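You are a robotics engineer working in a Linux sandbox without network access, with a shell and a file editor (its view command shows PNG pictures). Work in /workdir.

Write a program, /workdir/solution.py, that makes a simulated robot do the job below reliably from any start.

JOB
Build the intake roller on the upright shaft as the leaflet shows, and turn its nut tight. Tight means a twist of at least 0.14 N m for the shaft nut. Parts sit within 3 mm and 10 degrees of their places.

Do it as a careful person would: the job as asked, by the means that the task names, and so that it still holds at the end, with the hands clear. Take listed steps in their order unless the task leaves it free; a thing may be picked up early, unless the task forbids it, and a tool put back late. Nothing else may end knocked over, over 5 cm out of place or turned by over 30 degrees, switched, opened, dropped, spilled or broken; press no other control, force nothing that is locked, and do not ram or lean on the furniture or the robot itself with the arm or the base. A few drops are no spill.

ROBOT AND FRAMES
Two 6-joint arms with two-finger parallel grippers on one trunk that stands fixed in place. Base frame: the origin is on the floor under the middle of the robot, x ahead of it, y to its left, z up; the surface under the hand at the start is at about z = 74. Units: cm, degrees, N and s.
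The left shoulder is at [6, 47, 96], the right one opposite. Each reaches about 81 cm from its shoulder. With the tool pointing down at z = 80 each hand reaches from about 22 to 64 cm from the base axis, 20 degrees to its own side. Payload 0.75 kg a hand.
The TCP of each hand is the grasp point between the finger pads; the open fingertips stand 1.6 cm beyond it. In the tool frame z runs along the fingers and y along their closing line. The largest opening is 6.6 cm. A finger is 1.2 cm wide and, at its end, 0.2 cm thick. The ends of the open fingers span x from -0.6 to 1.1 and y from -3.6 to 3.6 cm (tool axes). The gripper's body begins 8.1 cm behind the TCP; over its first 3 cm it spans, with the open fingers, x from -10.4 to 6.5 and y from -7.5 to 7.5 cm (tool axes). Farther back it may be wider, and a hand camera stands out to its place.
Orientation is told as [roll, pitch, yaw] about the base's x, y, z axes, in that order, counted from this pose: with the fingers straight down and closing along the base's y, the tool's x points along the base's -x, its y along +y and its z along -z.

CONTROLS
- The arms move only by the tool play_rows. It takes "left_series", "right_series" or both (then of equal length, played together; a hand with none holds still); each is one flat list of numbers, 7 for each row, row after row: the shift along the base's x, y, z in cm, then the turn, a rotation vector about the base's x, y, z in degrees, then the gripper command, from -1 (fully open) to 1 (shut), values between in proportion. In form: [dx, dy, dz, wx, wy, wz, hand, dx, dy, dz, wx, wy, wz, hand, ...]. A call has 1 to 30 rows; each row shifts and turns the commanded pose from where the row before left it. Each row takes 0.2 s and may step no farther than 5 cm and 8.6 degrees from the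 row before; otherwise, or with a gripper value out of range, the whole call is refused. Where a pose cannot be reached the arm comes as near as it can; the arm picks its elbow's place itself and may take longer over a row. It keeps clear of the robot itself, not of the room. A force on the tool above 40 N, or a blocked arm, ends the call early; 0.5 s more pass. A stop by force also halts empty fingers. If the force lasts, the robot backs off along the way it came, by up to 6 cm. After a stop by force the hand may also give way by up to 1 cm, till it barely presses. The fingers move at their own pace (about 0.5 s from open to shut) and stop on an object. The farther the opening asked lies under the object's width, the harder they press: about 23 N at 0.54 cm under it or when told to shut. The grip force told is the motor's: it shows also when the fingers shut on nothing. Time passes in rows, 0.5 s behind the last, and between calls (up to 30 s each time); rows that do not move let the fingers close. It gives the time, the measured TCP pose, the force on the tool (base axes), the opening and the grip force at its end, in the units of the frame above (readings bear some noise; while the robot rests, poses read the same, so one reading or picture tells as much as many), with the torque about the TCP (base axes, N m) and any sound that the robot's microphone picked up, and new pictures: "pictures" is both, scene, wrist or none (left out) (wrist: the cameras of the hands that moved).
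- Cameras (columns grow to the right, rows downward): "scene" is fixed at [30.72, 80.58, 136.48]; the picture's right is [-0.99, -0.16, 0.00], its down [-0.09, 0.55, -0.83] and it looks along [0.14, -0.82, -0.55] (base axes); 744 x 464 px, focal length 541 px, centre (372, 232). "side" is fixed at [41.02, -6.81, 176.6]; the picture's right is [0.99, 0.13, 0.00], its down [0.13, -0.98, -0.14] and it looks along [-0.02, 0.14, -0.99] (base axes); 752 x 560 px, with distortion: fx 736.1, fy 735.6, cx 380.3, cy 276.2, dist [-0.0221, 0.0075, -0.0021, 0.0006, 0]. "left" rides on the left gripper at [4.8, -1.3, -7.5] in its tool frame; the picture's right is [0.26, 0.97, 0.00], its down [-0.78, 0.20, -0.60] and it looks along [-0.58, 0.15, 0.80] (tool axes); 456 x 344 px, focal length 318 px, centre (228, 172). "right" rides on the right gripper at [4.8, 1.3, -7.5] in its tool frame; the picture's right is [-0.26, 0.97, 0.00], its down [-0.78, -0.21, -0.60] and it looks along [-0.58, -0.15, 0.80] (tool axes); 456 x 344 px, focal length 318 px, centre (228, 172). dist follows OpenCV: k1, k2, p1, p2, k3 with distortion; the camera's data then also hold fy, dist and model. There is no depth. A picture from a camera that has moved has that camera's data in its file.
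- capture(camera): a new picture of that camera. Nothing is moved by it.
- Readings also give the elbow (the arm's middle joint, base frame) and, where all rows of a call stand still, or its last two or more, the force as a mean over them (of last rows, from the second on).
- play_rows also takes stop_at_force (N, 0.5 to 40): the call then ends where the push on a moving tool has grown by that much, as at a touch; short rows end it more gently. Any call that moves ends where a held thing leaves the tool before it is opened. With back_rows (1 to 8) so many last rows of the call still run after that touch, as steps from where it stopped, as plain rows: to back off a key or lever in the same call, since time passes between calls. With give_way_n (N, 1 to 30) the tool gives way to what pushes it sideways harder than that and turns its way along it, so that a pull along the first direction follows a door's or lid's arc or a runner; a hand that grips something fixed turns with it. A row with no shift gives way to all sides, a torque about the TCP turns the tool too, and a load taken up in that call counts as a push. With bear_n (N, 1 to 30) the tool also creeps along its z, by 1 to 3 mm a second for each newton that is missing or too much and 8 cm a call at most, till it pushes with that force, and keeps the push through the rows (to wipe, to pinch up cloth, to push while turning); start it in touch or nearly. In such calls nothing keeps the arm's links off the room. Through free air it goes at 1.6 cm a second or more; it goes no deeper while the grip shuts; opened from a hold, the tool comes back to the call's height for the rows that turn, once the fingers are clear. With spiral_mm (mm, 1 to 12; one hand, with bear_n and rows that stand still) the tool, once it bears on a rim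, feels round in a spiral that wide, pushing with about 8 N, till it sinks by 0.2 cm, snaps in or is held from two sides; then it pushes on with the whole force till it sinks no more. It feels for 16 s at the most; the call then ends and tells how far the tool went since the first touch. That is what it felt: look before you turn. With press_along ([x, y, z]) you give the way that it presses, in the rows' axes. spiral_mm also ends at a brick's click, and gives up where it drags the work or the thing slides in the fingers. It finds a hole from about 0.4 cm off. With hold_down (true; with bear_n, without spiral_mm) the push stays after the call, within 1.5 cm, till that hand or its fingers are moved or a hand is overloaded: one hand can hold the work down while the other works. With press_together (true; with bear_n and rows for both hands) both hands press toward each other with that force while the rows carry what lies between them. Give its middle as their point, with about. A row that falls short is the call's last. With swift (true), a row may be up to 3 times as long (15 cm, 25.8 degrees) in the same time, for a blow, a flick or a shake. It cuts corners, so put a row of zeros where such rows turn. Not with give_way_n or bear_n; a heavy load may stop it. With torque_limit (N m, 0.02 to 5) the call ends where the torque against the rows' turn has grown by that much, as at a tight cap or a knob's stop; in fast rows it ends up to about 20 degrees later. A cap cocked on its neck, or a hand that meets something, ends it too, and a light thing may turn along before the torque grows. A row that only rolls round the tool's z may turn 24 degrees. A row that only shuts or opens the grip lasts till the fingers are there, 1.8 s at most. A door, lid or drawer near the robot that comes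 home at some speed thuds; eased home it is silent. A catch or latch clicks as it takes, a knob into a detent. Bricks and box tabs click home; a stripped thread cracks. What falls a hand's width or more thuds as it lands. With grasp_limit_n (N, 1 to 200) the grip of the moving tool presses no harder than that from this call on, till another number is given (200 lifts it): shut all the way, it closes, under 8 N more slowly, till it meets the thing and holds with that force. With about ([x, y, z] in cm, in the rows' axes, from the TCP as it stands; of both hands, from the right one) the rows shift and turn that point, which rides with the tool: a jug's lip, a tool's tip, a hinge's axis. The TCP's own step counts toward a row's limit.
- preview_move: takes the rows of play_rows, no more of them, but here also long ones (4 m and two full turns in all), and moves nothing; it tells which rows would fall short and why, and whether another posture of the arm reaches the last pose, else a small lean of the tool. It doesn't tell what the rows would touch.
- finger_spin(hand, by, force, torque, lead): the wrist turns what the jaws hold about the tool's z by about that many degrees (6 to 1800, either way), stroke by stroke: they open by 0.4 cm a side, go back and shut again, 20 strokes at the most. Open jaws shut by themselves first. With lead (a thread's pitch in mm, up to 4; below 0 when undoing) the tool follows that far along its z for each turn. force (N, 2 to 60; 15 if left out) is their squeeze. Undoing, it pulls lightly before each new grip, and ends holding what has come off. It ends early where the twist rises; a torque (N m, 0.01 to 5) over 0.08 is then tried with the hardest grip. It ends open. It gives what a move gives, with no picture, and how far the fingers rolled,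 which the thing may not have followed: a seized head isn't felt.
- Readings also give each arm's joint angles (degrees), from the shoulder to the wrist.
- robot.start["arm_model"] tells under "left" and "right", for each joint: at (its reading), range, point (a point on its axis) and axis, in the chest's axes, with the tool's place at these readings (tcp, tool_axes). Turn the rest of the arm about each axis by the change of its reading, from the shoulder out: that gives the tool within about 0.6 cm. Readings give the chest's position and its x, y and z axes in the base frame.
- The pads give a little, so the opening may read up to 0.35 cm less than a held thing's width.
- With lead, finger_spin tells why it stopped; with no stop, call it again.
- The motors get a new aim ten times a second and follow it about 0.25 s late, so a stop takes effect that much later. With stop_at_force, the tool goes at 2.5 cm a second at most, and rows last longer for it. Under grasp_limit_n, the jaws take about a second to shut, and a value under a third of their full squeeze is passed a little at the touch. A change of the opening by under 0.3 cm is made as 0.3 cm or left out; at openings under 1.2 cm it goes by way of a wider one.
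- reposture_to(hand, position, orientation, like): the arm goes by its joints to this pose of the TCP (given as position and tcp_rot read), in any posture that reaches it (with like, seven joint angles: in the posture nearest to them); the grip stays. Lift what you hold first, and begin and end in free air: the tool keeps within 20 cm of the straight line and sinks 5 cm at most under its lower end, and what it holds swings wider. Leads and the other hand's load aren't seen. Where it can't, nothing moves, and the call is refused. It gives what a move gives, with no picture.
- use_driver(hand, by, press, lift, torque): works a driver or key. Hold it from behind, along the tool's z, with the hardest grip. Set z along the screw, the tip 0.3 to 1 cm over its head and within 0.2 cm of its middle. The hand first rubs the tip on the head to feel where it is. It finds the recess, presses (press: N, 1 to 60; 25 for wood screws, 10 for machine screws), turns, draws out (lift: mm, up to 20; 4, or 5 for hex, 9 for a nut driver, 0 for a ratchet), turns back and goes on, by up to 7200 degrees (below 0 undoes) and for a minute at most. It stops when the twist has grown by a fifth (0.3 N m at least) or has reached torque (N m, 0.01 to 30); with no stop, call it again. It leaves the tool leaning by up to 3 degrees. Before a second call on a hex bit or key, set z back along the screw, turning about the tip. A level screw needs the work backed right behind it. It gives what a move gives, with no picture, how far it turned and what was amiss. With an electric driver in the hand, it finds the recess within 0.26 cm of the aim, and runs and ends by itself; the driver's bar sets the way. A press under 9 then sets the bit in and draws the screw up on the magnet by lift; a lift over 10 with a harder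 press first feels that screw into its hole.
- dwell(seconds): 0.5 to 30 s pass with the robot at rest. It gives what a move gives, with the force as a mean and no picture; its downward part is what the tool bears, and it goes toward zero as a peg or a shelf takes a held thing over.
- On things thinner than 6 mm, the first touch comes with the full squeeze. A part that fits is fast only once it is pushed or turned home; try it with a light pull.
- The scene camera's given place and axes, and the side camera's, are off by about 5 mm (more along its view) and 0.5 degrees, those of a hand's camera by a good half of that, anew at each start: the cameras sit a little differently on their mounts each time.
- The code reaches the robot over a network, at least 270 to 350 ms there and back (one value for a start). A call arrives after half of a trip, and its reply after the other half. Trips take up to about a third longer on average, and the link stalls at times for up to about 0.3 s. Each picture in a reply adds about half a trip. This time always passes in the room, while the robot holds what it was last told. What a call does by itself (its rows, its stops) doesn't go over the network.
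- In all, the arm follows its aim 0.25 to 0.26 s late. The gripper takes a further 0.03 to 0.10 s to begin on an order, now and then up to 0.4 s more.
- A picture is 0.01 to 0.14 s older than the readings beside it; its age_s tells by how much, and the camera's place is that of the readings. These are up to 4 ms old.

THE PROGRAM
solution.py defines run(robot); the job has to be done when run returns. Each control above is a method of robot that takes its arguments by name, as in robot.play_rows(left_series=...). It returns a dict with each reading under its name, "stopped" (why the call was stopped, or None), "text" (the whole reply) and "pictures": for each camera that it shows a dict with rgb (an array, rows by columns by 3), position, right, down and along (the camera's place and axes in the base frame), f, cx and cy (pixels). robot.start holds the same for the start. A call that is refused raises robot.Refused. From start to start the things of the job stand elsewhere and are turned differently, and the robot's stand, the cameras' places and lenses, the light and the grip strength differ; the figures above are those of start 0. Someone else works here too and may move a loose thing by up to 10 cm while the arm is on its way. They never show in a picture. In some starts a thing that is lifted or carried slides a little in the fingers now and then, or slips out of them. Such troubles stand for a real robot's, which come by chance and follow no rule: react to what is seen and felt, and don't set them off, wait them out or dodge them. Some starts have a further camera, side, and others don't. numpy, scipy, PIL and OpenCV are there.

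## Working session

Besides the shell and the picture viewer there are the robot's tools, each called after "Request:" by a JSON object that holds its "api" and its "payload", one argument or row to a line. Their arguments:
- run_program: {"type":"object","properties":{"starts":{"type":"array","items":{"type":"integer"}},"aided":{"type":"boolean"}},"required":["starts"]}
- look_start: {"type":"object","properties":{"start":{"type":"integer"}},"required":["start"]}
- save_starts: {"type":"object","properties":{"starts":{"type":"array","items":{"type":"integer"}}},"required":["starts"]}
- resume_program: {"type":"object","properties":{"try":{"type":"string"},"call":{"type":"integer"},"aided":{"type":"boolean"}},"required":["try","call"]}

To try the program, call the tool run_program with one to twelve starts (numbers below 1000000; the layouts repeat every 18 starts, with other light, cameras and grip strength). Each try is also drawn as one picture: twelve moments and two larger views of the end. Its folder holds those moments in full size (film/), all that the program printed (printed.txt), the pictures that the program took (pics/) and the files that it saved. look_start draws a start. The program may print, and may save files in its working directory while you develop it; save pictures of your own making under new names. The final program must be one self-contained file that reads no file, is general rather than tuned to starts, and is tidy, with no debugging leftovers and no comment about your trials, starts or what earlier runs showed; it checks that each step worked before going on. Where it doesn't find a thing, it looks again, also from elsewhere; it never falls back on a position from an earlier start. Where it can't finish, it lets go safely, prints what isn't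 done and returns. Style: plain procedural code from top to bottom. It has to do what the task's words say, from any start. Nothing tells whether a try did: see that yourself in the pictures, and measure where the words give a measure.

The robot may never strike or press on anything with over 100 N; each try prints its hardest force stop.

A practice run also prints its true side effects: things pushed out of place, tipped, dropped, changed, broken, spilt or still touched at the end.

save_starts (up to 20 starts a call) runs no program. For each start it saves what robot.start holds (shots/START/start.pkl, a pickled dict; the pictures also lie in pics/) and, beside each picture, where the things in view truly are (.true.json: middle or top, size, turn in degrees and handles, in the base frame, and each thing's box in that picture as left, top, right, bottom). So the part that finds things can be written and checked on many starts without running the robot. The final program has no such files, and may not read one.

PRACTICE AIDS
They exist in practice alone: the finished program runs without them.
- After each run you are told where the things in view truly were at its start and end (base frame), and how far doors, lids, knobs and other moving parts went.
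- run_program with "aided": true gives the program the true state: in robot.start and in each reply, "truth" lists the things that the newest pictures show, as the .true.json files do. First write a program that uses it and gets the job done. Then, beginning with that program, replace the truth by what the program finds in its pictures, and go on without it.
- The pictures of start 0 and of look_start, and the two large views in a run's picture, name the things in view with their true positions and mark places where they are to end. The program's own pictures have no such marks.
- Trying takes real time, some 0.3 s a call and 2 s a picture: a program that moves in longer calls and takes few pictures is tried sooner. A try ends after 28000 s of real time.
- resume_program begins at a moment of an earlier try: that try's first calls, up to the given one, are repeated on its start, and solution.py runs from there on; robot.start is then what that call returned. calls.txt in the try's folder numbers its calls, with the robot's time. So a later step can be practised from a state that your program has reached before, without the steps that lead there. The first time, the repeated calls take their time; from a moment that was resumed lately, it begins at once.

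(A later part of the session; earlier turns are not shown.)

```bash
cd /workdir; cat src/f_steps.py
```

```text
# ---------------------------------------------------------------- looking round
# Poses for the left arm as x, y, z, heading and lean; the right arm's are their mirror image.

SURVEY = [(26, 34, 104, 0, -12), (38, 34, 103, -15, -15), (36, 26, 100, 30, 22), (44, 22, 100, -20, 0),
          (42, 14, 100, -40, 28), (42, 22, 101, -110, -8), (42, 8, 100, -70, 10), (35, 13, 104, -30, -12),
          (30, 2, 101, 20, 5), (21, 4, 103, -10, -20), (21, 22, 103, 0, -22)]
SURVEY_SHIFTS = [(0, 0, 0), (-2, 6, 3)]
WORK_AREA = (30, 42)


def survey(robot, arms, shift):
    """Pictures of the whole table by both hands, which begin and end at home."""
    views = []
    for arm in arms:
        arm["grip"] = OPEN
        for x, y, z, heading, lean in SURVEY:
            place = np.add((x, y, z), shift) * [1, arm["sign"], 1]
            play(robot, arm, [pose(place, leaning(heading * arm["sign"], lean))])
            views.append(look(robot, arm))
        play(robot, arm, [home(arm)])
    return views


def get_to_know(robot, arms, scene):
    """Calibrate the arms, and find the table, the stand, the leaflet and the parts."""
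    for arm in arms:
        reposture(robot, arm, home(arm))
    views = []
    for shift in SURVEY_SHIFTS:
        views += survey(robot, arms, shift)
        for arm in arms:
            own = [view for view in views if view["side"] == arm["side"]]
            arm["clear"], arm["wood"] = clear_of_fingers(own), table_tint(own)
            for view in own:
                view["clear"], view["wood"] = arm["clear"], arm["wood"]
        scene["table"], spots = calibrate(arms, views)
        _pk.dump((arms, [slim(v) for v in views]), open('survey.pkl', 'wb'))  #DEV
        say('table', scene['table'], len(spots), *[(a['offsets'], a['shift'], a['mount'][:3, 3]) for a in arms])
        scene["shaft"] = find_stand(views, scene["table"])
        if scene["shaft"] is not None:
            break
    else:
        raise Trouble("the shaft was not found")
    scene["last seen"] = scene["shaft"][:3, 3]
    scene["leaflets"] = [find_leaflet(scene, spots, aside) for aside in (-58, 0, 58)]
    scene["bare"] = bare_places(views, scene)
    scene["builder"] = min(arms, key=lambda arm: np.linalg.norm(arm["shoulder"] - scene["shaft"][:3, 3]))
    take_stock(views, scene, MARKS, scene["shaft"][:2, 3], WORK_AREA)
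    say('back', [(f[:2, 3].round(1).tolist(), round(yaw_of(f)), round(h)) for f, h in scene['leaflets']], 'bare', len(scene['bare']), 'found', [(p['kind'], *p['frame'][:2, 3].round(1).tolist()) for p in scene['loose']])


def measure_shaft(robot, arms, scene):
    """Measure the shaft's tip and the turn of its flats from close by, in the postures in which it is built up."""
    arm = scene["builder"]
    take_turn(robot, arms, arm, scene)
    tip = carry(scene["shaft"], SHAFT_TIP * UP)
    heading = bearing_of(arm, tip)
    views = []
    for roll, least in ((0, 5), (55, 5), (0, 30), (-55, 5), (25, 15), (-25, 15)):
        tools = [pose(tip + 2.2 * UP, leaning(heading, lean) @ about(2, roll)) @ pose([1.0, 0, -1.5])
                 for lean in range(least, 50, 5)]
        tool = next((tool for tool in tools if joints_for(arm, tool)[2] > 40), None)
        if tool is None:
            raise Trouble("the shaft cannot be reached")
        travel(robot, arm, scene, tool)
        views.append(look(robot, arm))
    coarse = lattice((0.5, 0.06), (0.5, 0.06), 0, 0, 0, (30, 10))
    fine = lattice((0.1, 0.05), (0.1, 0.05), (0.3, 0.06), 0, 0, (6, 3))
    frame, _ = fit(views, "shaft", scene["shaft"], coarse, [0.5, 0.5, 0.1, 0, 0, 100])
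    frame, support = fit(views, "shaft", frame, fine, [0.3, 0.3, 0.2, 0, 0, 100])
    say('shaft', frame[:3, 3] - scene['shaft'][:3, 3], frame[:3, 3], yaw_of(frame), support); [keep(v, 'shaft', frame) for v in views]
    if support < 0.35:
        raise Mishap("the shaft's tip was not made out")
    scene["shaft"] = frame
    nut = {"kind": "nut", "frame": np.eye(4)}
    rooms = [(len(turning_room(arm, scene, held_by(nut, 0, lean), 60)), -lean) for lean in range(5, 41, 5)]
    scene["nut lean"] = -max(rooms)[1]
    say('nut lean', rooms)


def look_round(robot, arms, scene, point, distances, swings=(0, 70, -70)):
    """Pictures of a point from several sides, by the arm that gets to most of them, or else by the nearer one."""
    plans = []
    for arm in sorted(arms, key=lambda arm: np.linalg.norm(arm["shoulder"] - point) - 8 * (arm is scene["builder"])):
        tools = [vantage(arm, scene, point, distances, swing) for swing in swings]
        plans.append((arm, [tool for tool in tools if tool is not None and allowed(robot, arm, tool)]))
        if len(plans[-1][1]) == len(swings):
            break
    arm, tools = max(plans, key=lambda plan: len(plan[1]))
    take_turn(robot, arms, arm, scene)
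    arm["grip"], views = OPEN, []
    for tool in tools:
        travel(robot, arm, scene, tool)
        views.append(look(robot, arm))
    return views


def look_at_shaft(robot, arms, scene, height, swings):
    views = look_round(robot, arms, scene, carry(scene["shaft"], height * UP), (13, 16, 19, 22, 25, 28), swings)
    for view in views:
        view["shaft"] = scene["shaft"][:3, 3]
        study(view, 0)
    return views


def find_on_shaft(robot, arms, scene, kind):
    """The pose of a part that is on the shaft or hangs on its tip. None if it isn't seen there."""
    found = [(None, 0.4)]
    for swing in (0, -50):
        for view in look_at_shaft(robot, arms, scene, stack_top(scene) + 1, [swing]):
            frame, rate = fit_threaded(view, kind, scene)
            say('on shaft?', kind, 'rate %.2f' % rate, None if frame is None else frame[:3, 3] - on_shaft(scene, stack_top(scene))[:3, 3]); keep(view, kind, on_shaft(scene, stack_top(scene)) if frame is None else frame)
            if rate > 0.4 and (kind == "nut" or is_seated(scene, frame)):
                return frame
            found.append((frame, rate))
    views = look_at_shaft(robot, arms, scene, SHAFT_TIP, (0, 70, -70))
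    found += [fit_threaded(view, kind, scene) for view in views]
    if views:
        foot = scene["shaft"][:3, 3]
        found.append(rated(views, kind, *fit_any_way(views, kind, foot, foot[2] + HEX_TOP - 0.9)))
        say('on tip?', [round(f[1], 2) for f in found], tilt_of(kind, found[-1][0]), middle_of(kind, found[-1][0]) - scene['shaft'][:3, 3]); keep(views[0], kind, found[-1][0])
    return max(found, key=lambda f: f[1])[0]


def find_again(robot, arms, scene, kind, views, middle, size):
    """Take stock from the views, and look closely at all that has the colour of a missing part, however it may lie."""
    take_stock(views, scene, [other for other in MARKS if other != kind], middle, size)
    places = [place for _, place in blobs(views, kind, middle, size, scene["table"])]
    for place in [place for place in places if not is_accounted_for(scene, kind, place)][:4]:
        near = look_round(robot, arms, scene, place + UP, (15, 18, 21, 24, 28)) if missing(scene, kind) > 0 else []
        if near:
            frame, support = fit_any_way(near, kind, place, scene["table"])
            say('EXAMINE', kind, place, middle_of(kind, frame) - place, 'tilt %.0f' % tilt_of(kind, frame), round(support, 2), len(near)); keep(near[0], kind, frame)
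            if stands(scene, kind, frame):
                place = np.r_[middle_of(kind, frame)[:2], scene["table"]]
                frame, support = fit_near(near, kind, pose(place))
            if support > 0.55 and not is_accounted_for(scene, kind, middle_of(kind, frame)):
                scene["loose"].insert(0, {"kind": kind, "frame": frame})


def search(robot, arms, scene, kind):
    """Find the missing parts of a kind: round the place where one was last, then, if none is known, everywhere."""
    def known():
        return any(part["kind"] == kind for part in scene["loose"])

    if missing(scene, kind) > 0:
        point = np.r_[scene["last seen"][:2], scene["table"]]
        find_again(robot, arms, scene, kind, look_round(robot, arms, scene, point, (27, 31, 35)), point[:2], (16, 16))
    for shift in SURVEY_SHIFTS:
        if not known():
            say('SURVEY')
            for arm in arms:
                go_home(robot, arm, scene)
            find_again(robot, arms, scene, kind, survey(robot, arms, shift), scene["shaft"][:2, 3], WORK_AREA)
    if not known():
        raise Trouble("the %s was not found" % kind)


def take_turn(robot, arms, arm, scene):
    """Clear the table for one arm."""
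    for other in arms:
        if other is not arm:
            go_home(robot, other, scene)


# ---------------------------------------------------------------- picking up and setting down

def forget(scene, part):
    scene["loose"] = [other for other in scene["loose"] if other is not part]
    scene["last seen"] = part["frame"][:3, 3]


def see_part(robot, arm, part, reach):
    """Measure a loose part anew from close by. Gives whether it was made out."""
    kind, view = part["kind"], look(robot, arm)
    frame, support = fit_near([view], kind, part["frame"], reach)
    say('see', kind, frame[:3, 3] - part['frame'][:3, 3], round(support, 2)); keep(view, kind, frame)
    if support > 0.5:
        part["frame"] = frame
    return support > 0.5


def see_load(robot, arm):
    """Measure how the part sits in the hand. Gives how far it has shifted there, or None if it isn't made out."""
    load, view = arm["load"], look(robot, arm)
    before = view["tool"] @ load["held"]
    frame, support = fit_held(view, load["kind"], before)
    say('load', load['kind'], (np.linalg.inv(view['tool']) @ frame - load['held'])[:3, 3], turn_of(frame[:3, :3] @ before[:3, :3].T) @ view['tool'][:3, :3], round(support, 2), 'held', load['held'][:3, 3], arm['width']); keep(view, load['kind'], frame)
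    if support < 0.45:
        return None
    load["held"] = np.linalg.inv(view["tool"]) @ frame
    return np.linalg.norm(frame[:3, 3] - before[:3, 3])


def check_load(robot, arm):
    moved = see_load(robot, arm)
    if moved is None:
        raise Mishap("the %s sits askew in the hand" % arm["load"]["kind"])
    return moved


def pick(robot, arm, scene, part, heading, lean):
    kind, standing = part["kind"], stands(scene, part["kind"], part["frame"])
    say('PICK', kind, arm['side'], round(wrap(heading)), lean, 'tilt %.0f' % tilt_of(kind, part['frame']))

    def tool_for(rise):
        headings = headings_for(kind, part["frame"]) if kind == "star" or lies(part["frame"]) else []
        nearest = min(headings, key=lambda other: abs(wrap(other - heading)), default=heading)
        return shifted(grasp_pose(part["frame"], kind, nearest, lean), rise * UP)

    set_opening(arm, opening_for(kind))
    in_line = shifted(tool_for(4), -4 * np.tan(np.radians(max(lean - 10, 0))) * about(2, heading)[:, 0])
    gap = clearance(arm, scene, joints_for(arm, in_line), hand_boxes(opening_for(kind)), obstacles(scene, part))
    roomy = gap > 1.5 and in_line[0, 3] > min(tool_for(4)[0, 3], DECK_EDGE + 14)
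    travel(robot, arm, scene, in_line if roomy else tool_for(4))
    forget(scene, part)
    for reach, rises in ((0.8, []), (0.4, [3.2, SHAPES[kind]["height"] + 0.5])):
        for rise in rises:
            steer(robot, arm, tool_for(rise))
        if not see_part(robot, arm, part, reach):
            raise Mishap("the %s is not where it was" % kind)
    for rise in (1.1, 0.5, 0):
        left = steer(robot, arm, tool_for(rise))
        if np.linalg.norm(left) > 0.35:
            left = steer(robot, arm, tool_for(rise), learn=0.3)
        if left[2] < -0.7:
            raise Mishap("the fingers met something at the %s" % kind)
    if np.linalg.norm(left) > 0.2:
        steer(robot, arm, tool_for(0))
    shut(robot, arm, 20)
    if not holds(arm, kind):
        raise Mishap("the fingers missed the %s" % kind)
    if standing:
        see_part(robot, arm, part, 0.5)
    held = np.linalg.inv(true_tool(arm)) @ part["frame"]
    held[1, 3] -= middle_of(kind, held)[1] - np.clip(middle_of(kind, held)[1], -0.12, 0.12)
    arm["load"] = {"kind": kind, "held": held}
    height = middle_of(kind, part["frame"])[2] - scene["table"]
    go_up(robot, arm, 4 if height < COLLAR_TOP + 0.5 else SHAFT_TIP + 3 - height)
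    see_load(robot, arm)


def set_down(robot, arm, scene):
    """Put the held part on a free place, as upright as the hand can turn it."""
    load, kind = arm["load"], arm["load"]["kind"]
    here = true_tool(arm)[:3, 3]
    spot = (resting_pose(arm, scene, kind, load["held"], here)
            or resting_pose(arm, scene, kind, load["held"], here, anywhere=True))
    if spot is None:
        raise Trouble("there is no place to set the %s down" % kind)
    travel(robot, arm, scene, shifted(on_table(kind, load["held"], *spot), 4 * UP))
    seen = see_load(robot, arm) is not None
    tool = on_table(kind, load["held"], *spot)
    frame = tool @ load["held"]
    say('SET DOWN', kind, spot[0], 'tilt %.0f' % tilt_of(kind, frame), seen)
    for height in (2.5, 1.3, 0.6, 0 if seen else 0.3):
        steer(robot, arm, shifted(tool, height * UP), learn=0.6 * (height > 0.5))
    let_go(robot, arm, opening_for(kind))
    scene["last seen"] = spot[0]
    if seen and tilt_of(kind, frame) < 5 and frame[2, 2] > 0:
        scene["loose"].insert(0, {"kind": kind, "frame": pose(spot[0], about(2, yaw_of(frame)))})
    go_up(robot, arm, 5)


def fetch(robot, arms, scene, kind):
    """Get a part into the builder's hand. One that doesn't stand, or is out of its reach, is first put elsewhere."""
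    builder = scene["builder"]
    for _ in range(6):
        search(robot, arms, scene, kind)
        take_turn(robot, arms, builder, scene)
        parts = [part for part in scene["loose"] if part["kind"] == kind]
        fallen = [part for part in parts if not stands(scene, kind, part["frame"])]
        plans = [(*plan, k) for k, part in enumerate(parts) if not fallen
                 for plan in direct_grasps(builder, scene, part)]
        for _, heading, lean, k in sorted(plans, reverse=True):
            if allowed(robot, builder, grasp_pose(parts[k]["frame"], kind, heading, lean)):
                return pick(robot, builder, scene, parts[k], heading, lean)
        go_home(robot, builder, scene)
        part = (fallen + parts)[0]
        arm, heading, lean = relay_grasp(robot, arms, scene, part)
        pick(robot, arm, scene, part, heading, lean)
        set_down(robot, arm, scene)
    raise Trouble("the %s cannot be set up within reach" % kind)


# ---------------------------------------------------------------- building

def bring_over_tip(robot, arm, scene, yaw):
    """Bring the held part in line with the shaft, just above its tip. Gives the tool's pose for a height and a yaw."""
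    def tool_for(height, turned=yaw):
        return on_shaft(scene, height, turned) @ np.linalg.inv(arm["load"]["held"])

    travel(robot, arm, scene, tool_for(SHAFT_TIP + 2))
    for _ in range(4):
        check_load(robot, arm)
        for rise in (1.5, 1.0, 0.5):
            steer(robot, arm, tool_for(SHAFT_TIP + rise))
        moved = check_load(robot, arm)
        left = steer(robot, arm, tool_for(SHAFT_TIP + (0.1 if moved < 0.15 else 2)))
        if moved < 0.15 and np.hypot(*left[:2]) < 0.15:
            break
        steer(robot, arm, tool_for(SHAFT_TIP + 2))
    return tool_for


def load_height(arm, scene):
    return (true_tool(arm) @ arm["load"]["held"])[2, 3] - scene["shaft"][2, 3]


def slide_on(robot, arm, scene):
    """Thread the held part over the tip, lower it as far as the hand can follow, and let it go.
    One that sticks is set straight and eased only a little, for it may draw the shaft out of its stand."""
    kind = arm["load"]["kind"]
    placing = best_yaw(arm, scene, kind, arm["load"]["held"])
    if placing is None:
        raise Mishap("the %s has shifted too far in the hand" % kind)
    seat, yaw, top = stack_top(scene), placing[1], SHAFT_TIP + 0.1
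    tool_for = bring_over_tip(robot, arm, scene, yaw)
    for twist in (0, 4, -4, 0, None):
        for height in np.linspace(top, max(HEX_TOP - 0.9, seat), 6)[1:]:
            if steer(robot, arm, tool_for(height, yaw), learn=0.3 * (height > HEX_TOP + 0.5))[2] < -0.6:
                break
        check_load(robot, arm)
        say('entered', load_height(arm, scene))
        dev_shaft(robot)  #DEV
        if load_height(arm, scene) < HEX_TOP - 0.2:
            break
        top, yaw = load_height(arm, scene) + 0.7, placing[1] + (twist or 0)
        if twist is None or not in_reach(joints_for(arm, tool_for(top, yaw))):
            raise Mishap("the %s does not go onto the shaft" % kind)
        steer(robot, arm, tool_for(top, yaw), learn=0)
        check_load(robot, arm)
        dev_shaft(robot)  #DEV
        steer(robot, arm, tool_for(top, yaw), learn=0)
    boxes, balls = hand_boxes(FULL_OPENING)[:len(BODY)], obstacles(dict(scene, stack=[]))
    while height > seat + 0.1:
        height = max(height - 1.2, seat + 0.05)
        if clearance(arm, scene, joints_for(arm, tool_for(height)), boxes, balls) < 0.7:
            break
        if steer(robot, arm, tool_for(height), learn=0)[2] < -0.6:
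            break
    say('release', load_height(arm, scene), seat)
    let_go(robot, arm, opening_for(kind))
    rise_clear(robot, arm, scene)


def rise_clear(robot, arm, scene):
    """Go straight up till the fingers are above the shaft, or clear of the things on the table."""
    tool = true_tool(arm)
    at_shaft = np.linalg.norm((tool[:3, 3] - scene["shaft"][:3, 3])[:2]) < 4.5
    go_up(robot, arm, (scene["shaft"][2, 3] + SHAFT_TIP + 3.3 if at_shaft else scene["table"] + 6) - tool[2, 3])


def start_nut(robot, arm, scene):
    """Set the held nut on the thread, turn it as far as the hand can go, and let it go.
    It is never carried off again: a nut that has caught would draw the shaft out of its stand."""
    yaws = turning_room(arm, scene, arm["load"]["held"], 180)
    if not len(yaws):
        raise Mishap("the nut has shifted too far in the hand")
    tool_for = bring_over_tip(robot, arm, scene, yaws[0])
    for aside in [(0, 0, 0), (0.2, 0, 0), (-0.2, 0, 0), (0, 0.2, 0), (0, -0.2, 0), (0, 0, 0)]:
        for height in (SHAFT_TIP + 0.1, NUT_START - 0.05, NUT_START - 0.3):
            steer(robot, arm, shifted(tool_for(height), aside), learn=0)
        check_load(robot, arm)
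        say('nut set', (true_tool(arm) @ arm["load"]["held"])[:3, 3] - on_shaft(scene, NUT_START)[:3, 3], len(yaws))
        if load_height(arm, scene) < NUT_START + 0.1:
            break
    follow(robot, arm, [joints_for(arm, shifted(tool_for(NUT_START - 0.3, yaw), aside)) for yaw in yaws[1:]])
    steer(robot, arm, shifted(tool_for(NUT_START, yaws[-1]), aside), learn=0)
    let_go(robot, arm, opening_for("nut"))
    rise_clear(robot, arm, scene)


def nut_height(robot, arm, scene, expected):
    """The height of the nut on the shaft, seen between the open fingers."""
    view = look(robot, arm)
    view["clear"] = np.ones_like(view["clear"])
    tries = lattice(0, 0, (0.4, 0.04), 0, 0, 0)
    frame, support = fit([view], "nut", on_shaft(scene, expected), tries, [0.03, 0.03, 1, 2, 2, 0])
    say('nut at', frame[:3, 3] - scene['shaft'][:3, 3], round(support, 2)); keep(view, 'nut', frame)
    if support < 0.4:
        raise Mishap("the nut is not on the shaft")
    return frame[2, 3] - scene["shaft"][2, 3]


def nut_stroke(robot, arm, tools, force, step, enough=SEATED):
    """Grip the nut at the first pose and turn it through the others, so many at a time, till the twist is enough or the
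    pads roll off. Then let go and turn back. Gives the angle turned and the greatest twist felt."""
    for rise in (0, 0.15, 0.3, None):
        if rise is None:
            raise Mishap("the fingers miss the nut")
        for _ in range(4):
            if np.linalg.norm(steer(robot, arm, shifted(tools[0], rise * UP), learn=0.4)) < 0.15:
                break
        shut(robot, arm, force)
        if abs(arm["width"] - NUT_GRIP) < 0.13:
            break
        say('REGRIP', arm['width'])
        let_go(robot, arm, opening_for("nut"))
    path, done, twist = [joints_for(arm, shifted(tool, rise * UP)) for tool in tools], 0, 0.0
    rolled_off = arm["width"] - 0.1
    while done < len(path) - 1 and (twist < enough or done < 2) and arm["width"] > rolled_off:
        follow(robot, arm, path[done + 1:done + step + 1])
        done, twist = min(done + step, len(path) - 1), max(twist, arm["twist"] / -tools[0][2, 2])
        say('  turned %d twist %.2f' % (done * YAW_STEP, arm["twist"] / -tools[0][2, 2]), 'err', 10 * (tools[done] - true_tool(arm))[:3, 3], arm['width'], 'grip', arm['squeeze'])
    if arm["width"] <= rolled_off:
        twist = max(twist, SEATED)
    dev_probe(robot, arm, step < 9)  #DEV
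    let_go(robot, arm, opening_for("nut"))
    follow(robot, arm, path[done - 1::-1])
    return done * YAW_STEP, twist


def run_down(robot, arm, scene, tools, height):
    """Turn the nut in long strokes, pressing till its thread has caught, until it resists on the bearing."""
    since_seen = 0.0
    for _ in range(100):
        if since_seen >= 360:
            height, since_seen = nut_height(robot, arm, scene, height), 0.0
        near_seat = height < stack_top(scene) + 0.3
        if height > NUT_START - 0.15:
            angle, twist = nut_stroke(robot, arm, tools(height)[:1] + tools(height - 0.2)[1:], 15, 30)
        else:
            angle, twist = nut_stroke(robot, arm, tools(height), HARD_GRIP, 3 if near_seat else 30)
        height, since_seen = height - PITCH * angle / 360, since_seen + angle
        if near_seat and twist >= SEATED:
            return nut_height(robot, arm, scene, height)
    raise Mishap("the nut does not come down on the bearing")


def tighten(robot, arm, scene, height):
    """Run the nut down, then give it slow strokes, each from another turn of the hand, on which the hardest grip slips.
    Gives the twist that it bears."""
    held = held_by({"kind": "nut", "frame": np.eye(4)}, 0, scene["nut lean"]) @ pose(0.03 * UP)
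    yaws = turning_room(arm, scene, held, 180)
    if not len(yaws):
        raise Trouble("the hand has no room to turn the nut")
    first = len(yaws) // 2 - 3

    def tools(level):
        return [on_shaft(scene, level, yaw) @ np.linalg.inv(held) for yaw in yaws]

    set_opening(arm, opening_for("nut"))
    travel(robot, arm, scene, tools(height + 2)[0])
    for rise in (1.3, 0.6, 0.1):
        steer(robot, arm, tools(height + rise)[0])
    height = nut_height(robot, arm, scene, height)
    if height > stack_top(scene) + 0.15:
        height = run_down(robot, arm, scene, tools, height)
    follow(robot, arm, [joints_for(arm, tool) for tool in tools(height)[:first + 1]])
    twists = []
    while len(twists) < 36 and sum(twist > TIGHT + 0.02 for twist in twists) < 8:
        level = max(height - len(twists) * PITCH / 12, stack_top(scene))
        stroke = tools(level)[first + (0, 1, 2, 1)[len(twists) % 4]:][:5]
        twists.append(nut_stroke(robot, arm, stroke, HARD_GRIP, 1, np.inf)[1])
    height, twist = nut_height(robot, arm, scene, level), np.median(sorted(twists)[-8:])
    rise_clear(robot, arm, scene)
    if height > stack_top(scene) + 0.2:
        raise Mishap("the nut has not come down on the bearing")
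    if twist < TIGHT:
        raise Mishap("the nut is not tight")
    return twist


def recover(robot, arms, scene):
    """After a mishap: leave on the shaft what is on it, lift the hands clear, and set down what they still hold."""
    for arm in arms:
        load = arm["load"]
        if load is not None:
            scene["last seen"] = true_tool(arm)[:3, 3]
        if (load is None or not holds(arm, load["kind"])
                or is_threaded(scene, load["kind"], true_tool(arm) @ load["held"])):
            let_go(robot, arm, min(arm["width"] + 1.8, FULL_OPENING) if arm["width"] > 1 else 4)
        rise_clear(robot, arm, scene)
        if arm["load"] is not None:
            set_down(robot, arm, scene)


def add_part(robot, arms, scene, kind):
    """Put the next part on the shaft and see that it has come to its place; the nut is also turned tight."""
    builder, seat = scene["builder"], stack_top(scene)
    maybe_on = shaken = False
    for attempt in range(12):
        scene["whim"] = 0.15 * attempt
        try:
            if shaken:
                recover(robot, arms, scene)
            frame = find_on_shaft(robot, arms, scene, kind) if maybe_on else None
            if frame is not None:
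                threaded = kind == "nut" and is_threaded(scene, kind, frame)
                if threaded:
                    take_turn(robot, arms, builder, scene)
                    twist = tighten(robot, builder, scene, frame[2, 3] - scene["shaft"][2, 3])
                    print("The nut bears a twist of %.2f N m." % twist)
                if threaded or is_seated(scene, frame):
                    scene["stack"].append({"kind": kind, "frame": on_shaft(scene, seat)})
                    return
                scene["loose"].insert(0, {"kind": kind, "frame": frame})
            maybe_on = shaken = False
            fetch(robot, arms, scene, kind)
            maybe_on = True
            (start_nut if kind == "nut" else slide_on)(robot, builder, scene)
        except Mishap as mishap:
            print("Trying again: %s." % mishap)
            say('MISHAP', mishap); dev_truth(robot)
            shaken = True
    raise Trouble("the %s could not be put in its place" % kind)
```

```bash
cd /workdir; cat src/e_plan.py src/g_main.py src/t_jam.py
```

```text
# ---------------------------------------------------------------- keeping clear
# Boxes (x, x, y, y, z, z) in the tool's frame; a finger's are counted outwards from its pad.

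BODY = [(-3.4, 2.8, -7.5, 7.5, -12, -8.1), (-3, 3, -3, 3, -22, -12), (-10.6, -5.5, -2.4, 2.4, -13, -8),
        (-6, -2, -2, 2, -13.5, -10), (3.7, 6.6, -2.6, 2.6, -10, -6.8)]
FINGER = [(-2.5, 2.5, 0, 4, -8.1, -5.5), (-2.3, 2.6, 0, 2.5, -5.5, -2), (-1.2, 1.7, 0, 1.2, -2, 0.6),
          (-0.6, 1.1, 0, 0.4, 0.6, 1.6)]
DECK_EDGE, DECK_TOP = 15.0, 83.3
YAW_STEP = 7.5
LEANS = range(-35, 46, 5)
JOINT_RANGE = np.array([[-170, -20, 29, -150, 20, -168], [170, 105, 150, 150, 120, 168]])


def hand_boxes(width):
    one = np.array(FINGER) + np.array([0, 0, 1, 1, 0, 0]) * width / 2
    other = one[:, [0, 1, 3, 2, 4, 5]] * [1, 1, -1, -1, 1, 1]
    return np.vstack([BODY, one[:2], other[:2], one[2:], other[2:]]).reshape(-1, 3, 2)


def obstacles(scene, leave=None):
    """Balls (x, y, z, radius) that fill the shaft with its stack, the loose parts and the deck's edge."""
    x, y, z = scene["shaft"][:3, 3]
    balls = [[(x, y, z + h, 0.75) for h in np.arange(SHAFT_TIP - 0.7, 0, -0.7)],
             [(DECK_EDGE - 0.5, k, DECK_TOP - 0.5, 1.8) for k in np.arange(-60, 60, 1.5)],
             [(x + i, y + j, z + 0.3, 0.6) for i in np.linspace(-3.6, 3.6, 6) for j in np.linspace(-3.6, 3.6, 6)]]
    for part in scene["loose"] + scene["stack"]:
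        if part is not leave:
            shape = SHAPES[part["kind"]]
            rim = carry(part["frame"], ring(shape["radius"] - 0.4, shape["height"] - 0.4, 14)[:, :3])
            balls.append(np.c_[rim, np.full(len(rim), 0.5)])
    return np.vstack(balls)


def in_reach(joints):
    return bool(np.all((joints >= JOINT_RANGE[0]) & (joints <= JOINT_RANGE[1])))


def clearance(arm, scene, joints, boxes, balls):
    """The least gap between hand or forearm and the surroundings; the fingertips may come near the table."""
    tool, elbow = forward(arm, joints + arm["offsets"])
    tool = shifted(tool, arm["shift"])
    local = carry(np.linalg.inv(tool), balls[:, :3])
    near = np.linalg.norm(local - [0, 0, -8], axis=1) < 20
    beyond = abs(local[near, None] - boxes.mean(axis=2)) - np.ptp(boxes, axis=2) / 2
    gaps = np.linalg.norm(np.maximum(beyond, 0), axis=2) - balls[near, 3:]
    forearm = np.linspace(elbow, tool[:3, 3] - arm["links"][2] * tool[:3, 2], 12)
    corners = carry(tool, np.stack([boxes[:, range(3), list(k)] for k in np.ndindex(2, 2, 2)], axis=1))
    heights = corners[..., 2] - scene["table"]
    return min(gaps.min(initial=9), np.linalg.norm(forearm - balls[0, :3], axis=1).min() - 5,
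               heights[:len(BODY) + 4].min(), heights.min() + 2, leaflet_gap(scene, corners.reshape(-1, 3)))


def joint_path(arm, stations, step=3.0):
    """Joint readings along straight lines between the stations, at most a step or 7 degrees apart."""
    path = []
    for a, b in zip(stations, stations[1:]):
        tools = np.array([forward(arm, q)[0] for q in np.linspace(a, b, 5)])
        length = np.linalg.norm(np.diff(tools[:, :3, 3], axis=0), axis=1).max() * 4
        angle = np.linalg.norm(turn_of(tools[1:, :3, :3] @ tools[:-1, :3, :3].transpose(0, 2, 1)), axis=1).max() * 4
        path += list(np.linspace(a, b, 2 + int(max(length / step, angle / 7)))[1:])
    return path


def low_ways(arm, start, goal):
    """Pairs of stations that keep a load low over the table till it is beside its goal."""
    low, high = tool_at(arm, start)[:3, 3], tool_at(arm, goal)
    back = np.degrees(np.arctan2(*(low - high[:3, 3])[1::-1]))
    sides = [(far, about(2, back + way)[:, 0]) for way in (0, 40, -40, 80, -80) for far in (9, 12, 15)]
    down = (low[2] + 1.5 - high[2, 3]) * UP
    pairs = [[joints_for(arm, shifted(high, shift)) for shift in (far * side + down, 6 * side)] for far, side in sides]
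    return [pair for pair in pairs if high[2, 3] > low[2] + 8 and all(in_reach(joints) for joints in pair)]


def find_route(arm, scene, start, goal, boxes, margin):
    """Stations between two joint readings that keep a margin: low with a load, straight, or by points higher up.
    None if there are none."""
    balls = obstacles(scene)
    ends = [clearance(arm, scene, joints, boxes, balls) for joints in (start, goal)]
    top = scene["table"] + SHAFT_TIP + 7
    detours = []
    for joints in (start, goal):
        tool = tool_at(arm, joints)
        rise = max(top - tool[2, 3], 1.0)
        shifts = [rise * UP] + [rise * UP + far * about(2, way)[:, 0] for far in (5, 10) for way in range(0, 360, 45)]
        detours.append([q for q in (joints_for(arm, shifted(tool, shift)) for shift in shifts) if in_reach(q)])

    def clear(stations):
        for joints in joint_path(arm, stations, 1.5):
            wanted = min([margin] + [gap - 0.2 + 0.04 * margin * np.linalg.norm(joints - end)
                                     for gap, end in zip(ends, (start, goal))])
            if clearance(arm, scene, joints, boxes, balls) < wanted:
                return False
        return True

    for vias in (low_ways(arm, start, goal) if arm["load"] is not None else []) + [[]]:
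        if clear([start, *vias, goal]):
            say('  low way', len(vias)) if arm["load"] is not None else None
            return [start, *vias, goal]
    out = next((q for q in detours[0] if clear([start, q])), None)
    back = next((q for q in detours[1] if clear([q, goal])), None)
    for vias in ([out], [back], [out, back], [out, joints_for(arm, home(arm)), back]):
        if all(via is not None for via in vias) and clear([start, *vias, goal]):
            return [start, *vias, goal]
    return None


def home(arm):
    return pose([24, 38 * arm["sign"], 106], leaning(0, 0))


def own_boxes(arm):
    """The hand's boxes, and one for the part that it holds."""
    boxes = hand_boxes(arm["width"])
    if arm["load"] is None:
        return boxes
    shape = SHAPES[arm["load"]["kind"]]
    rims = carry(arm["load"]["held"], np.vstack([ring(shape["radius"], z, 12)[:, :3] for z in (0, shape["height"])]))
    return np.concatenate([boxes, [np.c_[rims.min(axis=0), rims.max(axis=0)]]])


def travel(robot, arm, scene, tool):
    """Go to a true pose by a clear path."""
    if arm["unsure"]:
        reposture(robot, arm, arm["aim"])
    for margin in (2.4, 1.5, 0.6):
        stations = find_route(arm, scene, inverse(arm, arm["read"]), joints_for(arm, tool), own_boxes(arm), margin)
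        if stations is not None:
            say('travel', len(stations), margin, tool[:3, 3])
            return follow(robot, arm, joint_path(arm, stations))
    raise Mishap("there is no clear path for the %s arm" % arm["side"])


def go_home(robot, arm, scene):
    if np.linalg.norm(true_tool(arm)[:3, 3] - home(arm)[:3, 3]) > 3:
        travel(robot, arm, scene, home(arm))


# ---------------------------------------------------------------- choosing poses

def lies(frame):
    return abs(frame[2, 2]) < 0.7


def grasp_pose(frame, kind, heading, lean):
    """The tool's pose with the fingertips round a part, just above its underside."""
    axes = leaning(heading, lean)
    c, s = np.cos(np.radians(lean)), abs(np.sin(np.radians(lean)))
    below = min(SHAPES[kind]["radius"], 1.3) if lies(frame) else SHAPES[kind]["height"] / 2
    through = max(below, 0.85)
    point = middle_of(kind, frame) + (through - below) * UP
    return pose(point - (0.3 + 1.6 * c + 0.7 * s - through) / c * axes[:, 2], axes)


def headings_for(kind, frame):
    """The headings at which the fingers close across a part's axis; on the star they meet two of its tips."""
    if lies(frame):
        return [np.degrees(np.arctan2(frame[1, 2], frame[0, 2])) + way for way in (0, 180)]
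    headings = yaw_of(frame) + 30 + np.arange(0, 360, 60 if kind == "star" else 15)
    return [heading for heading in headings if abs(about(2, heading)[:, 1] @ frame[:3, 2]) < 0.24]


def opening_for(kind):
    return min(2 * SHAPES[kind]["radius"] + 1.8, FULL_OPENING)


def on_shaft(scene, height, yaw=0.0):
    return pose(scene["shaft"][:3, 3] + height * UP, about(2, yaw))


def stack_top(scene):
    return COLLAR_TOP + sum(SHAPES[part["kind"]]["height"] for part in scene["stack"])


def bearing_of(arm, point):
    return np.degrees(np.arctan2(*(point - arm["shoulder"])[1::-1]))


def rating(arm, scene, tool, rises, boxes, balls, bend=0):
    """How good a pose is, raised by each of the rises: roomy and well within reach. None if it won't do."""
    all_joints = [joints_for(arm, shifted(tool, rise * UP)) for rise in rises]
    if not all(in_reach(joints) and joints[2] > bend for joints in all_joints):
        return None
    gap = min(clearance(arm, scene, joints, boxes, balls) for joints in all_joints)
    if gap < 0.6:
        return None
    joints = all_joints[-1]
    return min(gap, 2.0) + min(joints[2], 45) / 8 + min(joints[4], 45) / 30 - abs(joints[5]) / 150


def best_of(options):
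    """The best of some tuples that begin with a rating, or None."""
    return max((option for option in options if option[0] is not None), key=lambda option: option[0], default=None)


def vantage(arm, scene, point, distances, swing=0):
    """A clear pose from which the camera looks down on a point, from the first of the distances if that goes well."""
    boxes, balls = hand_boxes(FULL_OPENING), obstacles(scene)
    options = [(-99, None)]
    for distance in distances:
        target = carry(arm["camera"], distance * np.array([0, -0.2, 0.98]))
        for aside in (0, -25, 25, -50, 50):
            for lean in range(-10, 41, 10):
                axes = leaning(bearing_of(arm, point) + swing + aside, lean)
                tool = pose(point - axes @ target, axes)
                rate = rating(arm, scene, tool, (0,), boxes, balls)
                if rate is not None and clearance(arm, scene, joints_for(arm, tool), boxes, balls) > 1.8:
                    options.append((rate - abs(lean - 5) / 12 - abs(aside) / 30 - (distance - distances[0]) / 5, tool))
    return best_of(options)[1]


def grasps(arm, scene, part, leans):
    """The usable (rating, heading, lean) for a loose part, the best first."""
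    kind, frame = part["kind"], part["frame"]
    boxes, balls = hand_boxes(opening_for(kind)), obstacles(scene, part)
    found = [(rating(arm, scene, grasp_pose(frame, kind, heading, lean), (0, 4), boxes, balls), heading, lean)
             for heading in headings_for(kind, frame) for lean in leans]
    return sorted([(rate - abs(lean) / 20 + scene["whim"] * np.sin(heading + lean + scene["whim"]), heading, lean)
                   for rate, heading, lean in found if rate is not None], reverse=True)


def held_by(part, heading, lean):
    return np.linalg.inv(grasp_pose(part["frame"], part["kind"], heading, lean)) @ part["frame"]


def best_yaw(arm, scene, kind, held):
    """The (rating, yaw) at which a part, held so, goes onto the shaft best. None if it can't be taken there."""
    boxes, balls = hand_boxes(2 * SHAPES[kind]["radius"]), obstacles(scene)
    yaws = yaw_of(scene["shaft"]) + np.arange(0, 360, 60 if SHAPES[kind]["hex"] else 15)
    return best_of((rating(arm, scene, on_shaft(scene, SHAFT_TIP + 0.5, yaw) @ np.linalg.inv(held), (0, 1.5),
                           boxes, balls, 33), yaw) for yaw in yaws)


def turning_room(arm, scene, held, most):
    """The longest run of falling yaws, up to so many degrees, through which the nut can be turned."""
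    boxes, balls = hand_boxes(opening_for("nut")), obstacles(scene)[1:]
    yaws = np.arange(360, -360, -YAW_STEP)
    rates = [rating(arm, scene, on_shaft(scene, NUT_START, yaw) @ np.linalg.inv(held), (0,), boxes, balls, 36)
             for yaw in yaws[:len(yaws) // 2]] * 2
    for count in range(int(most / YAW_STEP) + 1, 6, -1):
        runs = [(min(rates[k:k + count]), k) for k in range(len(yaws) - count) if None not in rates[k:k + count]]
        if runs:
            return yaws[max(runs)[1]:][:count]
    return yaws[:0]


def allowed(robot, arm, tool):
    """Whether the robot lets the hand come down to a true pose, if that is near its own body."""
    if tool[0, 3] > DECK_EDGE + 14:
        return True
    for shift in ([-0.3, 0, -0.5], [-0.3, 0, 4]):
        aim = shifted(forward(arm, joints_for(arm, tool) + arm["lag"].mean(axis=0))[0], shift)
        row = [*(aim - arm["aim"])[:3, 3], *turn_of(aim[:3, :3] @ arm["aim"][:3, :3].T), arm["grip"]]
        if "no clear posture" in robot.preview_move(**{arm["side"] + "_series": [float(x) for x in row]})["text"]:
            return False
    return True


def direct_grasps(arm, scene, part):
    """The (rating, heading, lean) with which the arm can pick a part up and put it on the shaft, the best first."""
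    leans = range(scene["nut lean"] if part["kind"] == "nut" else 0, max(31, scene["nut lean"] + 1), 5)
    options, found = grasps(arm, scene, part, leans), []
    for lean in leans:
        for rate, heading, _ in [option for option in options if option[2] == lean][:4]:
            placing = best_yaw(arm, scene, part["kind"], held_by(part, heading, lean))
            if placing is not None:
                found.append((rate + placing[0], heading, lean))
    return sorted(found, reverse=True)


def resting_leans(kind, held):
    """The (tilt of the part, lean of the hand) at which a part, held so, may be set down, the most upright first."""
    return sorted((tilt_of(kind, leaning(0, lean) @ held[:3, :3]), lean) for lean in LEANS)


def on_table(kind, held, place, axes):
    """The tool's pose with these axes that has a part, held so, over a place and it or the fingers at the table."""
    frame = pose(np.zeros(3), axes) @ held
    x, y, z = middle_of(kind, frame)
    lowest = min(z - depth_below(kind, frame[:3, 2]), 1.6 * axes[2, 2] - 0.7 * abs(axes[2, 0]) - 0.2)
    return pose(place - [x, y, lowest], axes)


def resting_pose(arm, scene, kind, held, near, anywhere=False):
    """A free place, anywhere or one from which the builder can take a part to the shaft, and the tool's axes that set
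    it down there as upright as may be. None if there is none."""
    builder = scene["builder"]
    taken = [(scene["shaft"][:3, 3], 11)] + [(part["frame"][:3, 3], 7) for part in scene["loose"]]
    places = [p for p in scene["bare"]
              if p[0] > DECK_EDGE + 13 and all(np.linalg.norm(p - q) > room for q, room in taken)]
    places.sort(key=lambda p: np.linalg.norm(p - near) + 3 * max(np.hypot(*(p - builder["shoulder"])[:2]), 52))
    boxes, balls = hand_boxes(opening_for(kind)), obstacles(scene)
    for _, lean in resting_leans(kind, held)[:4]:
        for place in places:
            tools = [on_table(kind, held, place, leaning(heading, lean)) for heading in range(0, 360, 20)]
            best = best_of((rating(arm, scene, tool, (0, 4), boxes, balls, 35), tool) for tool in tools)
            if best is None:
                continue
            part = {"kind": kind, "frame": pose(place, about(2, yaw_of(best[1] @ held)))}
            if anywhere or direct_grasps(builder, scene, part):
                return place, best[1][:3, :3]
    return None


def relay_grasp(robot, arms, scene, part):
    """An arm, a heading and a lean with which a part can be set upright within the builder's reach."""
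    kind, frame = part["kind"], part["frame"]
    without = dict(scene, loose=[other for other in scene["loose"] if other is not part])
    options = [(rate - max(resting_leans(kind, held_by(part, heading, lean))[0][0], 20) / 4, heading, lean, k)
               for k, arm in enumerate(arms) for lean in LEANS
               for rate, heading, _ in grasps(arm, scene, part, [lean])[:3]]
    for _, heading, lean, k in sorted(options, reverse=True):
        if (allowed(robot, arms[k], grasp_pose(frame, kind, heading, lean))
                and resting_pose(arms[k], without, kind, held_by(part, heading, lean), frame[:3, 3]) is not None):
            return arms[k], heading, lean
    raise Trouble("the %s cannot be reached" % kind)
# ---------------------------------------------------------------- the job

def insist(step, robot, arms, scene):
    for tries_left in (2, 1, 0):
        try:
            return step(robot, arms, scene)
        except Mishap as mishap:
            if not tries_left:
                raise Trouble(mishap) from None
            print("Trying again: %s." % mishap)


def park(robot, arms, scene):
    """Set down what the hands still hold, and take them away from the work."""
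    recover(robot, arms, scene)
    for arm in arms:
        go_home(robot, arm, scene)


def run(robot):
    robot = Spy(robot)  #DEV
    arms = [make_arm(robot.start, side) for side in ("left", "right")]
    scene = {"loose": [], "stack": [], "strangers": {}, "whim": 0.0}
    try:
        insist(get_to_know, robot, arms, scene)
        insist(measure_shaft, robot, arms, scene)
        for kind in ORDER:
            checkpoint(robot, str(len(scene["stack"])), (arms, scene))  #DEV
            add_part(robot, arms, scene, kind)
        print("The roller is built.")
    except (Trouble, robot.Refused) as trouble:
        print("Not done, as %s. Not yet in place: %s." % (trouble, ", ".join(ORDER[len(scene["stack"]):])))
    try:
        if "builder" in scene:
            insist(park, robot, arms, scene)
    except (Trouble, robot.Refused):
        print("Not done: the hands could not be taken away.")
    finish(robot)  #DEV

_S = {}
_bring = bring_over_tip
def bring_over_tip(robot, arm, scene, yaw):
    tool_for = _bring(robot, arm, scene, yaw); rng = _S['rng']; kind = arm['load']['kind']
    if _S.pop('fresh', False):
        far, way = rng.uniform(0.12, 0.33), rng.choice([rng.uniform(0, 360), bearing_of(arm, scene['shaft'][:3, 3]) + rng.choice([0, 180])])
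        off, spin = far * about(2, way)[:, 0], rng.choice([0, 0, 8, -8, 15])
        _S['bad'] = True
        say('JAM', kind, off, spin)
        def bad(height, turned=yaw):
            return shifted(tool_for(height, turned + spin), off) if _S['bad'] else tool_for(height, turned)
        return bad
    return tool_for
def dev_shaft(robot):
    _S['bad'] = False
    t = robot.capture(camera='scene').get('truth', [])
    at = _S['scene']['shaft'][:3, 3]
    say('   shaft', [(x['name'].split()[-1], (np.array(x['centre']) - at).round(1).tolist(), x['tilt']) for x in t if np.hypot(*(np.array(x['centre']) - at)[:2]) < 3 and (x['name'] in ('roller shaft', 'belt pulley') or x['centre'][2] > 89.3)])
def print(*a, **k):
    import builtins
    if k or not a[0].startswith("Trying"): builtins.print(*a, **k)
def run(robot):
    robot = Spy(robot)
    arms = [make_arm(robot.start, side) for side in ("left", "right")]
    scene = {"loose": [], "stack": [], "strangers": {}, "whim": 0.0}
    _S.update(arms=arms, scene=scene, rng=np.random.default_rng(int(abs(robot.start['left_position'][0]) * 1000) + 1))
    try:
        get_to_know(robot, arms, scene)
        measure_shaft(robot, arms, scene)
        for k, kind in enumerate(ORDER[:8]):
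            checkpoint(robot, str(k), (arms, scene))
            _S['fresh'] = True
            add_part(robot, arms, scene, kind)
        for arm in arms:
            go_home(robot, arm, scene)
    except (Trouble, Mishap) as trouble:
        print("Not done:", trouble)
    finally:
        finish(robot)
```

```bash
cd /workdir; for d in runs/0{19,22,26,29,30,34}_*; do if [ -f $d/dbg.txt ]; then awk -v d=$d '/^PICK/{p=$0} /^load/{l=$0} /^MISHAP/ && /left the tool|askew|missed/{print d, "|", p, "|", l, "|", $0}' $d/dbg.txt | cut -c6-260; fi; done; echo; for d in runs/03{2,3}_*; do grep -H -E 'Trying' $d/printed.txt | cut -c6-200; done; grep -n "SHAPES *=" -A16 src/d_vision.py
```

```text
022_start52 | PICK nut right 18 25 @380 16:57 | load nut tight [ 0.   -0.    0.01] 0.88 wide [-0.03 -0.01  0.08] [-0.04  0.72  0.29] 0.88 held [ 0.45 -0.06  2.15] 2.5 | MISHAP the fingers missed the nut @527 17:12
022_start52 | PICK nut right 18 25 @380 16:57 | load nut tight [ 0.   -0.    0.01] 0.88 wide [-0.03 -0.01  0.08] [-0.04  0.72  0.29] 0.88 held [ 0.45 -0.06  2.15] 2.5 | MISHAP the fingers missed the nut @735 17:29
022_start55 | PICK wheel right 46 5 @149 16:46 | load spacer tight [-0.01 -0.01  0.  ] 0.82 wide [-0.03 -0.01  0.04] [ 0.16  0.12 -0.19] 0.83 held [-0.1  -0.06  2.  ] 2.09 | MISHAP the fingers missed the wheel @158 16:47
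026_start64 | PICK star left -60 10 @370 19:50 | load star tight [ 0.03 -0.01  0.03] 0.27 wide [-0.02 -0.04 -0.01] [ 1.76 -8.78 -0.27] 0.36 held [ 0.2  -0.04  1.92] 5.62 | MISHAP the star sits askew in the hand @382 19:51
026_start64 | PICK star left -60 10 @370 19:50 | load star tight [0.03 0.01 0.02] 0.17 wide [-0.38 -0.02  0.21] [  0.4  -14.46  -0.19] 0.31 held [ 0.2  -0.04  1.92] 5.59 | MISHAP the star sits askew in the hand @385 19:51
026_start64 | PICK star left -60 10 @370 19:50 | load star tight [-0.   -0.03  0.  ] 0.24 wide [-0.39 -0.02  0.24] [  0.4  -14.52  -0.19] 0.3 held [ 0.2  -0.04  1.92] 5.59 | MISHAP the star sits askew in the hand @388 19:51
026_start64 | PICK star left -60 10 @370 19:50 | load star tight [ 0.   -0.03  0.01] 0.21 wide [-0.29 -0.03  0.14] [  0.2  -13.09  -0.59] 0.31 held [ 0.2  -0.04  1.92] 5.59 | MISHAP the star sits askew in the hand @391 19:51
026_start64 | PICK star left -60 10 @370 19:50 | load star tight [ 0.03 -0.    0.01] 0.21 wide [-0.41 -0.02  0.24] [  0.48 -15.16   0.04] 0.33 held [ 0.2  -0.04  1.92] 5.59 | MISHAP the star sits askew in the hand @394 19:51
026_start64 | PICK star left -60 10 @370 19:50 | load star tight [0.04 0.01 0.02] 0.18 wide [-0.39 -0.02  0.22] [  0.39 -14.83  -0.05] 0.35 held [ 0.2  -0.04  1.92] 5.59 | MISHAP the star sits askew in the hand @397 19:52
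026_start64 | PICK star left -60 10 @370 19:50 | load star tight [ 0.   -0.02  0.01] 0.23 wide [-0.34 -0.03  0.18] [  0.54 -13.67  -0.31] 0.32 held [ 0.2  -0.04  1.92] 5.55 | MISHAP the star sits askew in the hand @400 19:52
026_start64 | PICK star left -60 10 @370 19:50 | load star tight [ 0.02 -0.01  0.01] 0.16 wide [-0.34 -0.03  0.18] [  0.61 -13.91  -0.23] 0.34 held [ 0.2  -0.04  1.92] 5.55 | MISHAP the star sits askew in the hand @403 19:52
026_start64 | PICK star left -60 10 @370 19:50 | load star tight [ 0.02 -0.01  0.02] 0.22 wide [-0.32 -0.04  0.14] [  0.42 -13.9   -0.32] 0.31 held [ 0.2  -0.04  1.92] 5.55 | MISHAP the star sits askew in the hand @406 19:52
034_start213 | PICK bearing left -41 30 tilt 0 @367 03:49 | load bearing [ 0.01 -0.07  0.01] [-0.05 -0.56  0.32] 0.89 held [0.07 0.06 2.08] 2.74 | MISHAP stopped in row 5 (left hand): the held thing left the tool @381 03:49
034_start8 | PICK bearing right 34 10 tilt 0 @451 03:52 | load bearing [-0.02  0.03 -0.01] [-0.05 -0.21 -0.16] 0.86 held [-0.08 -0.07  1.84] 2.72 | MISHAP stopped in row 4 (right hand): the held thing left the tool @464 03:52

032_start202/printed.txt:Trying again: the spacer is not where it was.
032_start206/printed.txt:Trying again: the right arm was stopped.
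032_start206/printed.txt:Trying again: the right arm was stopped.
032_start209/printed.txt:Trying again: the wheel is not where it was.
032_start210/printed.txt:Trying again: the spacer is not where it was.
032_start211/printed.txt:Trying again: the left arm was stopped.
033_start214/printed.txt:Trying again: stopped in row 4 (right hand): the held thing left the tool.
033_start215/printed.txt:Trying again: the pulley is not where it was.
033_start217/printed.txt:Trying again: the pulley is not where it was.
033_start217/printed.txt:Trying again: stopped in row 4 (right hand): the held thing left the tool.
033_start221/printed.txt:Trying again: the bearing sits askew in the hand.
033_start226/printed.txt:Trying again: the spacer is not where it was.
033_start226/printed.txt:Trying again: stopped in row 4 (left hand): the held thing left the tool.
033_start257/printed.txt:Trying again: the spacer is not where it was.
43:SHAPES = {
44-    "pulley": {"radius": 2.15, "height": 1.7, "hex": True, "walls": [(2.15, 0.0, 0.12)],
45-               "top": np.vstack([ring(2.15, 1.7, 48), hexagon(BORE, 1.7, 7)])},
46-    "spacer": {"radius": 1.1, "height": 1.6, "hex": False, "walls": [(1.08, 0.0, 1.6)],
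47-               "top": np.vstack([ring(1.08, 1.6), ring(0.78, 1.6)])},
48-    "wheel": {"radius": 2.54, "height": 2.0, "hex": True, "walls": [(2.54, 0.0, 2.0)],
49-              "top": np.vstack([ring(2.54, 2.0, 48), hexagon(BORE, 2.0, 5), repeated(WINDOW, 2.0, 3)])},
50-    "star": {"radius": 2.88, "height": 1.4, "hex": True, "walls": [],
51-             "top": np.vstack([repeated(STAR_ARM[:2], 1.4, 8), repeated(STAR_ARM[1:4], 1.4, 1),
52-                               repeated(STAR_ARM[3:], 1.4, 8), hexagon(BORE, 1.4, 5)])},
53-    "bearing": {"radius": 1.43, "height": 0.9, "hex": True, "walls": [(1.58, 0.0, 0.15)],
54-                "top": np.vstack([ring(1.41, 0.9), ring(1.21, 0.9), ring(0.92, 0.9), hexagon(BORE, 0.9, 7)]),
55-                "over": {"walls": [(1.41, 0.0, 0.75)],
56-                         "top": np.vstack([ring(1.58, 0.9), ring(1.21, 0.9), ring(0.92, 0.9), hexagon(BORE, 0.9, 7)])}},
57-    "nut": {"radius": 1.28, "height": 1.3, "hex": False, "walls": [(1.27, 0.3, 1.3)],
58-            "top": np.vstack([ring(1.27, 1.3, 48), ring(0.415, 1.3, 24)]),
59-            "over": {"walls": [(1.27, 0.0, 1.0), (0.75, 1.0, 1.3)],
```

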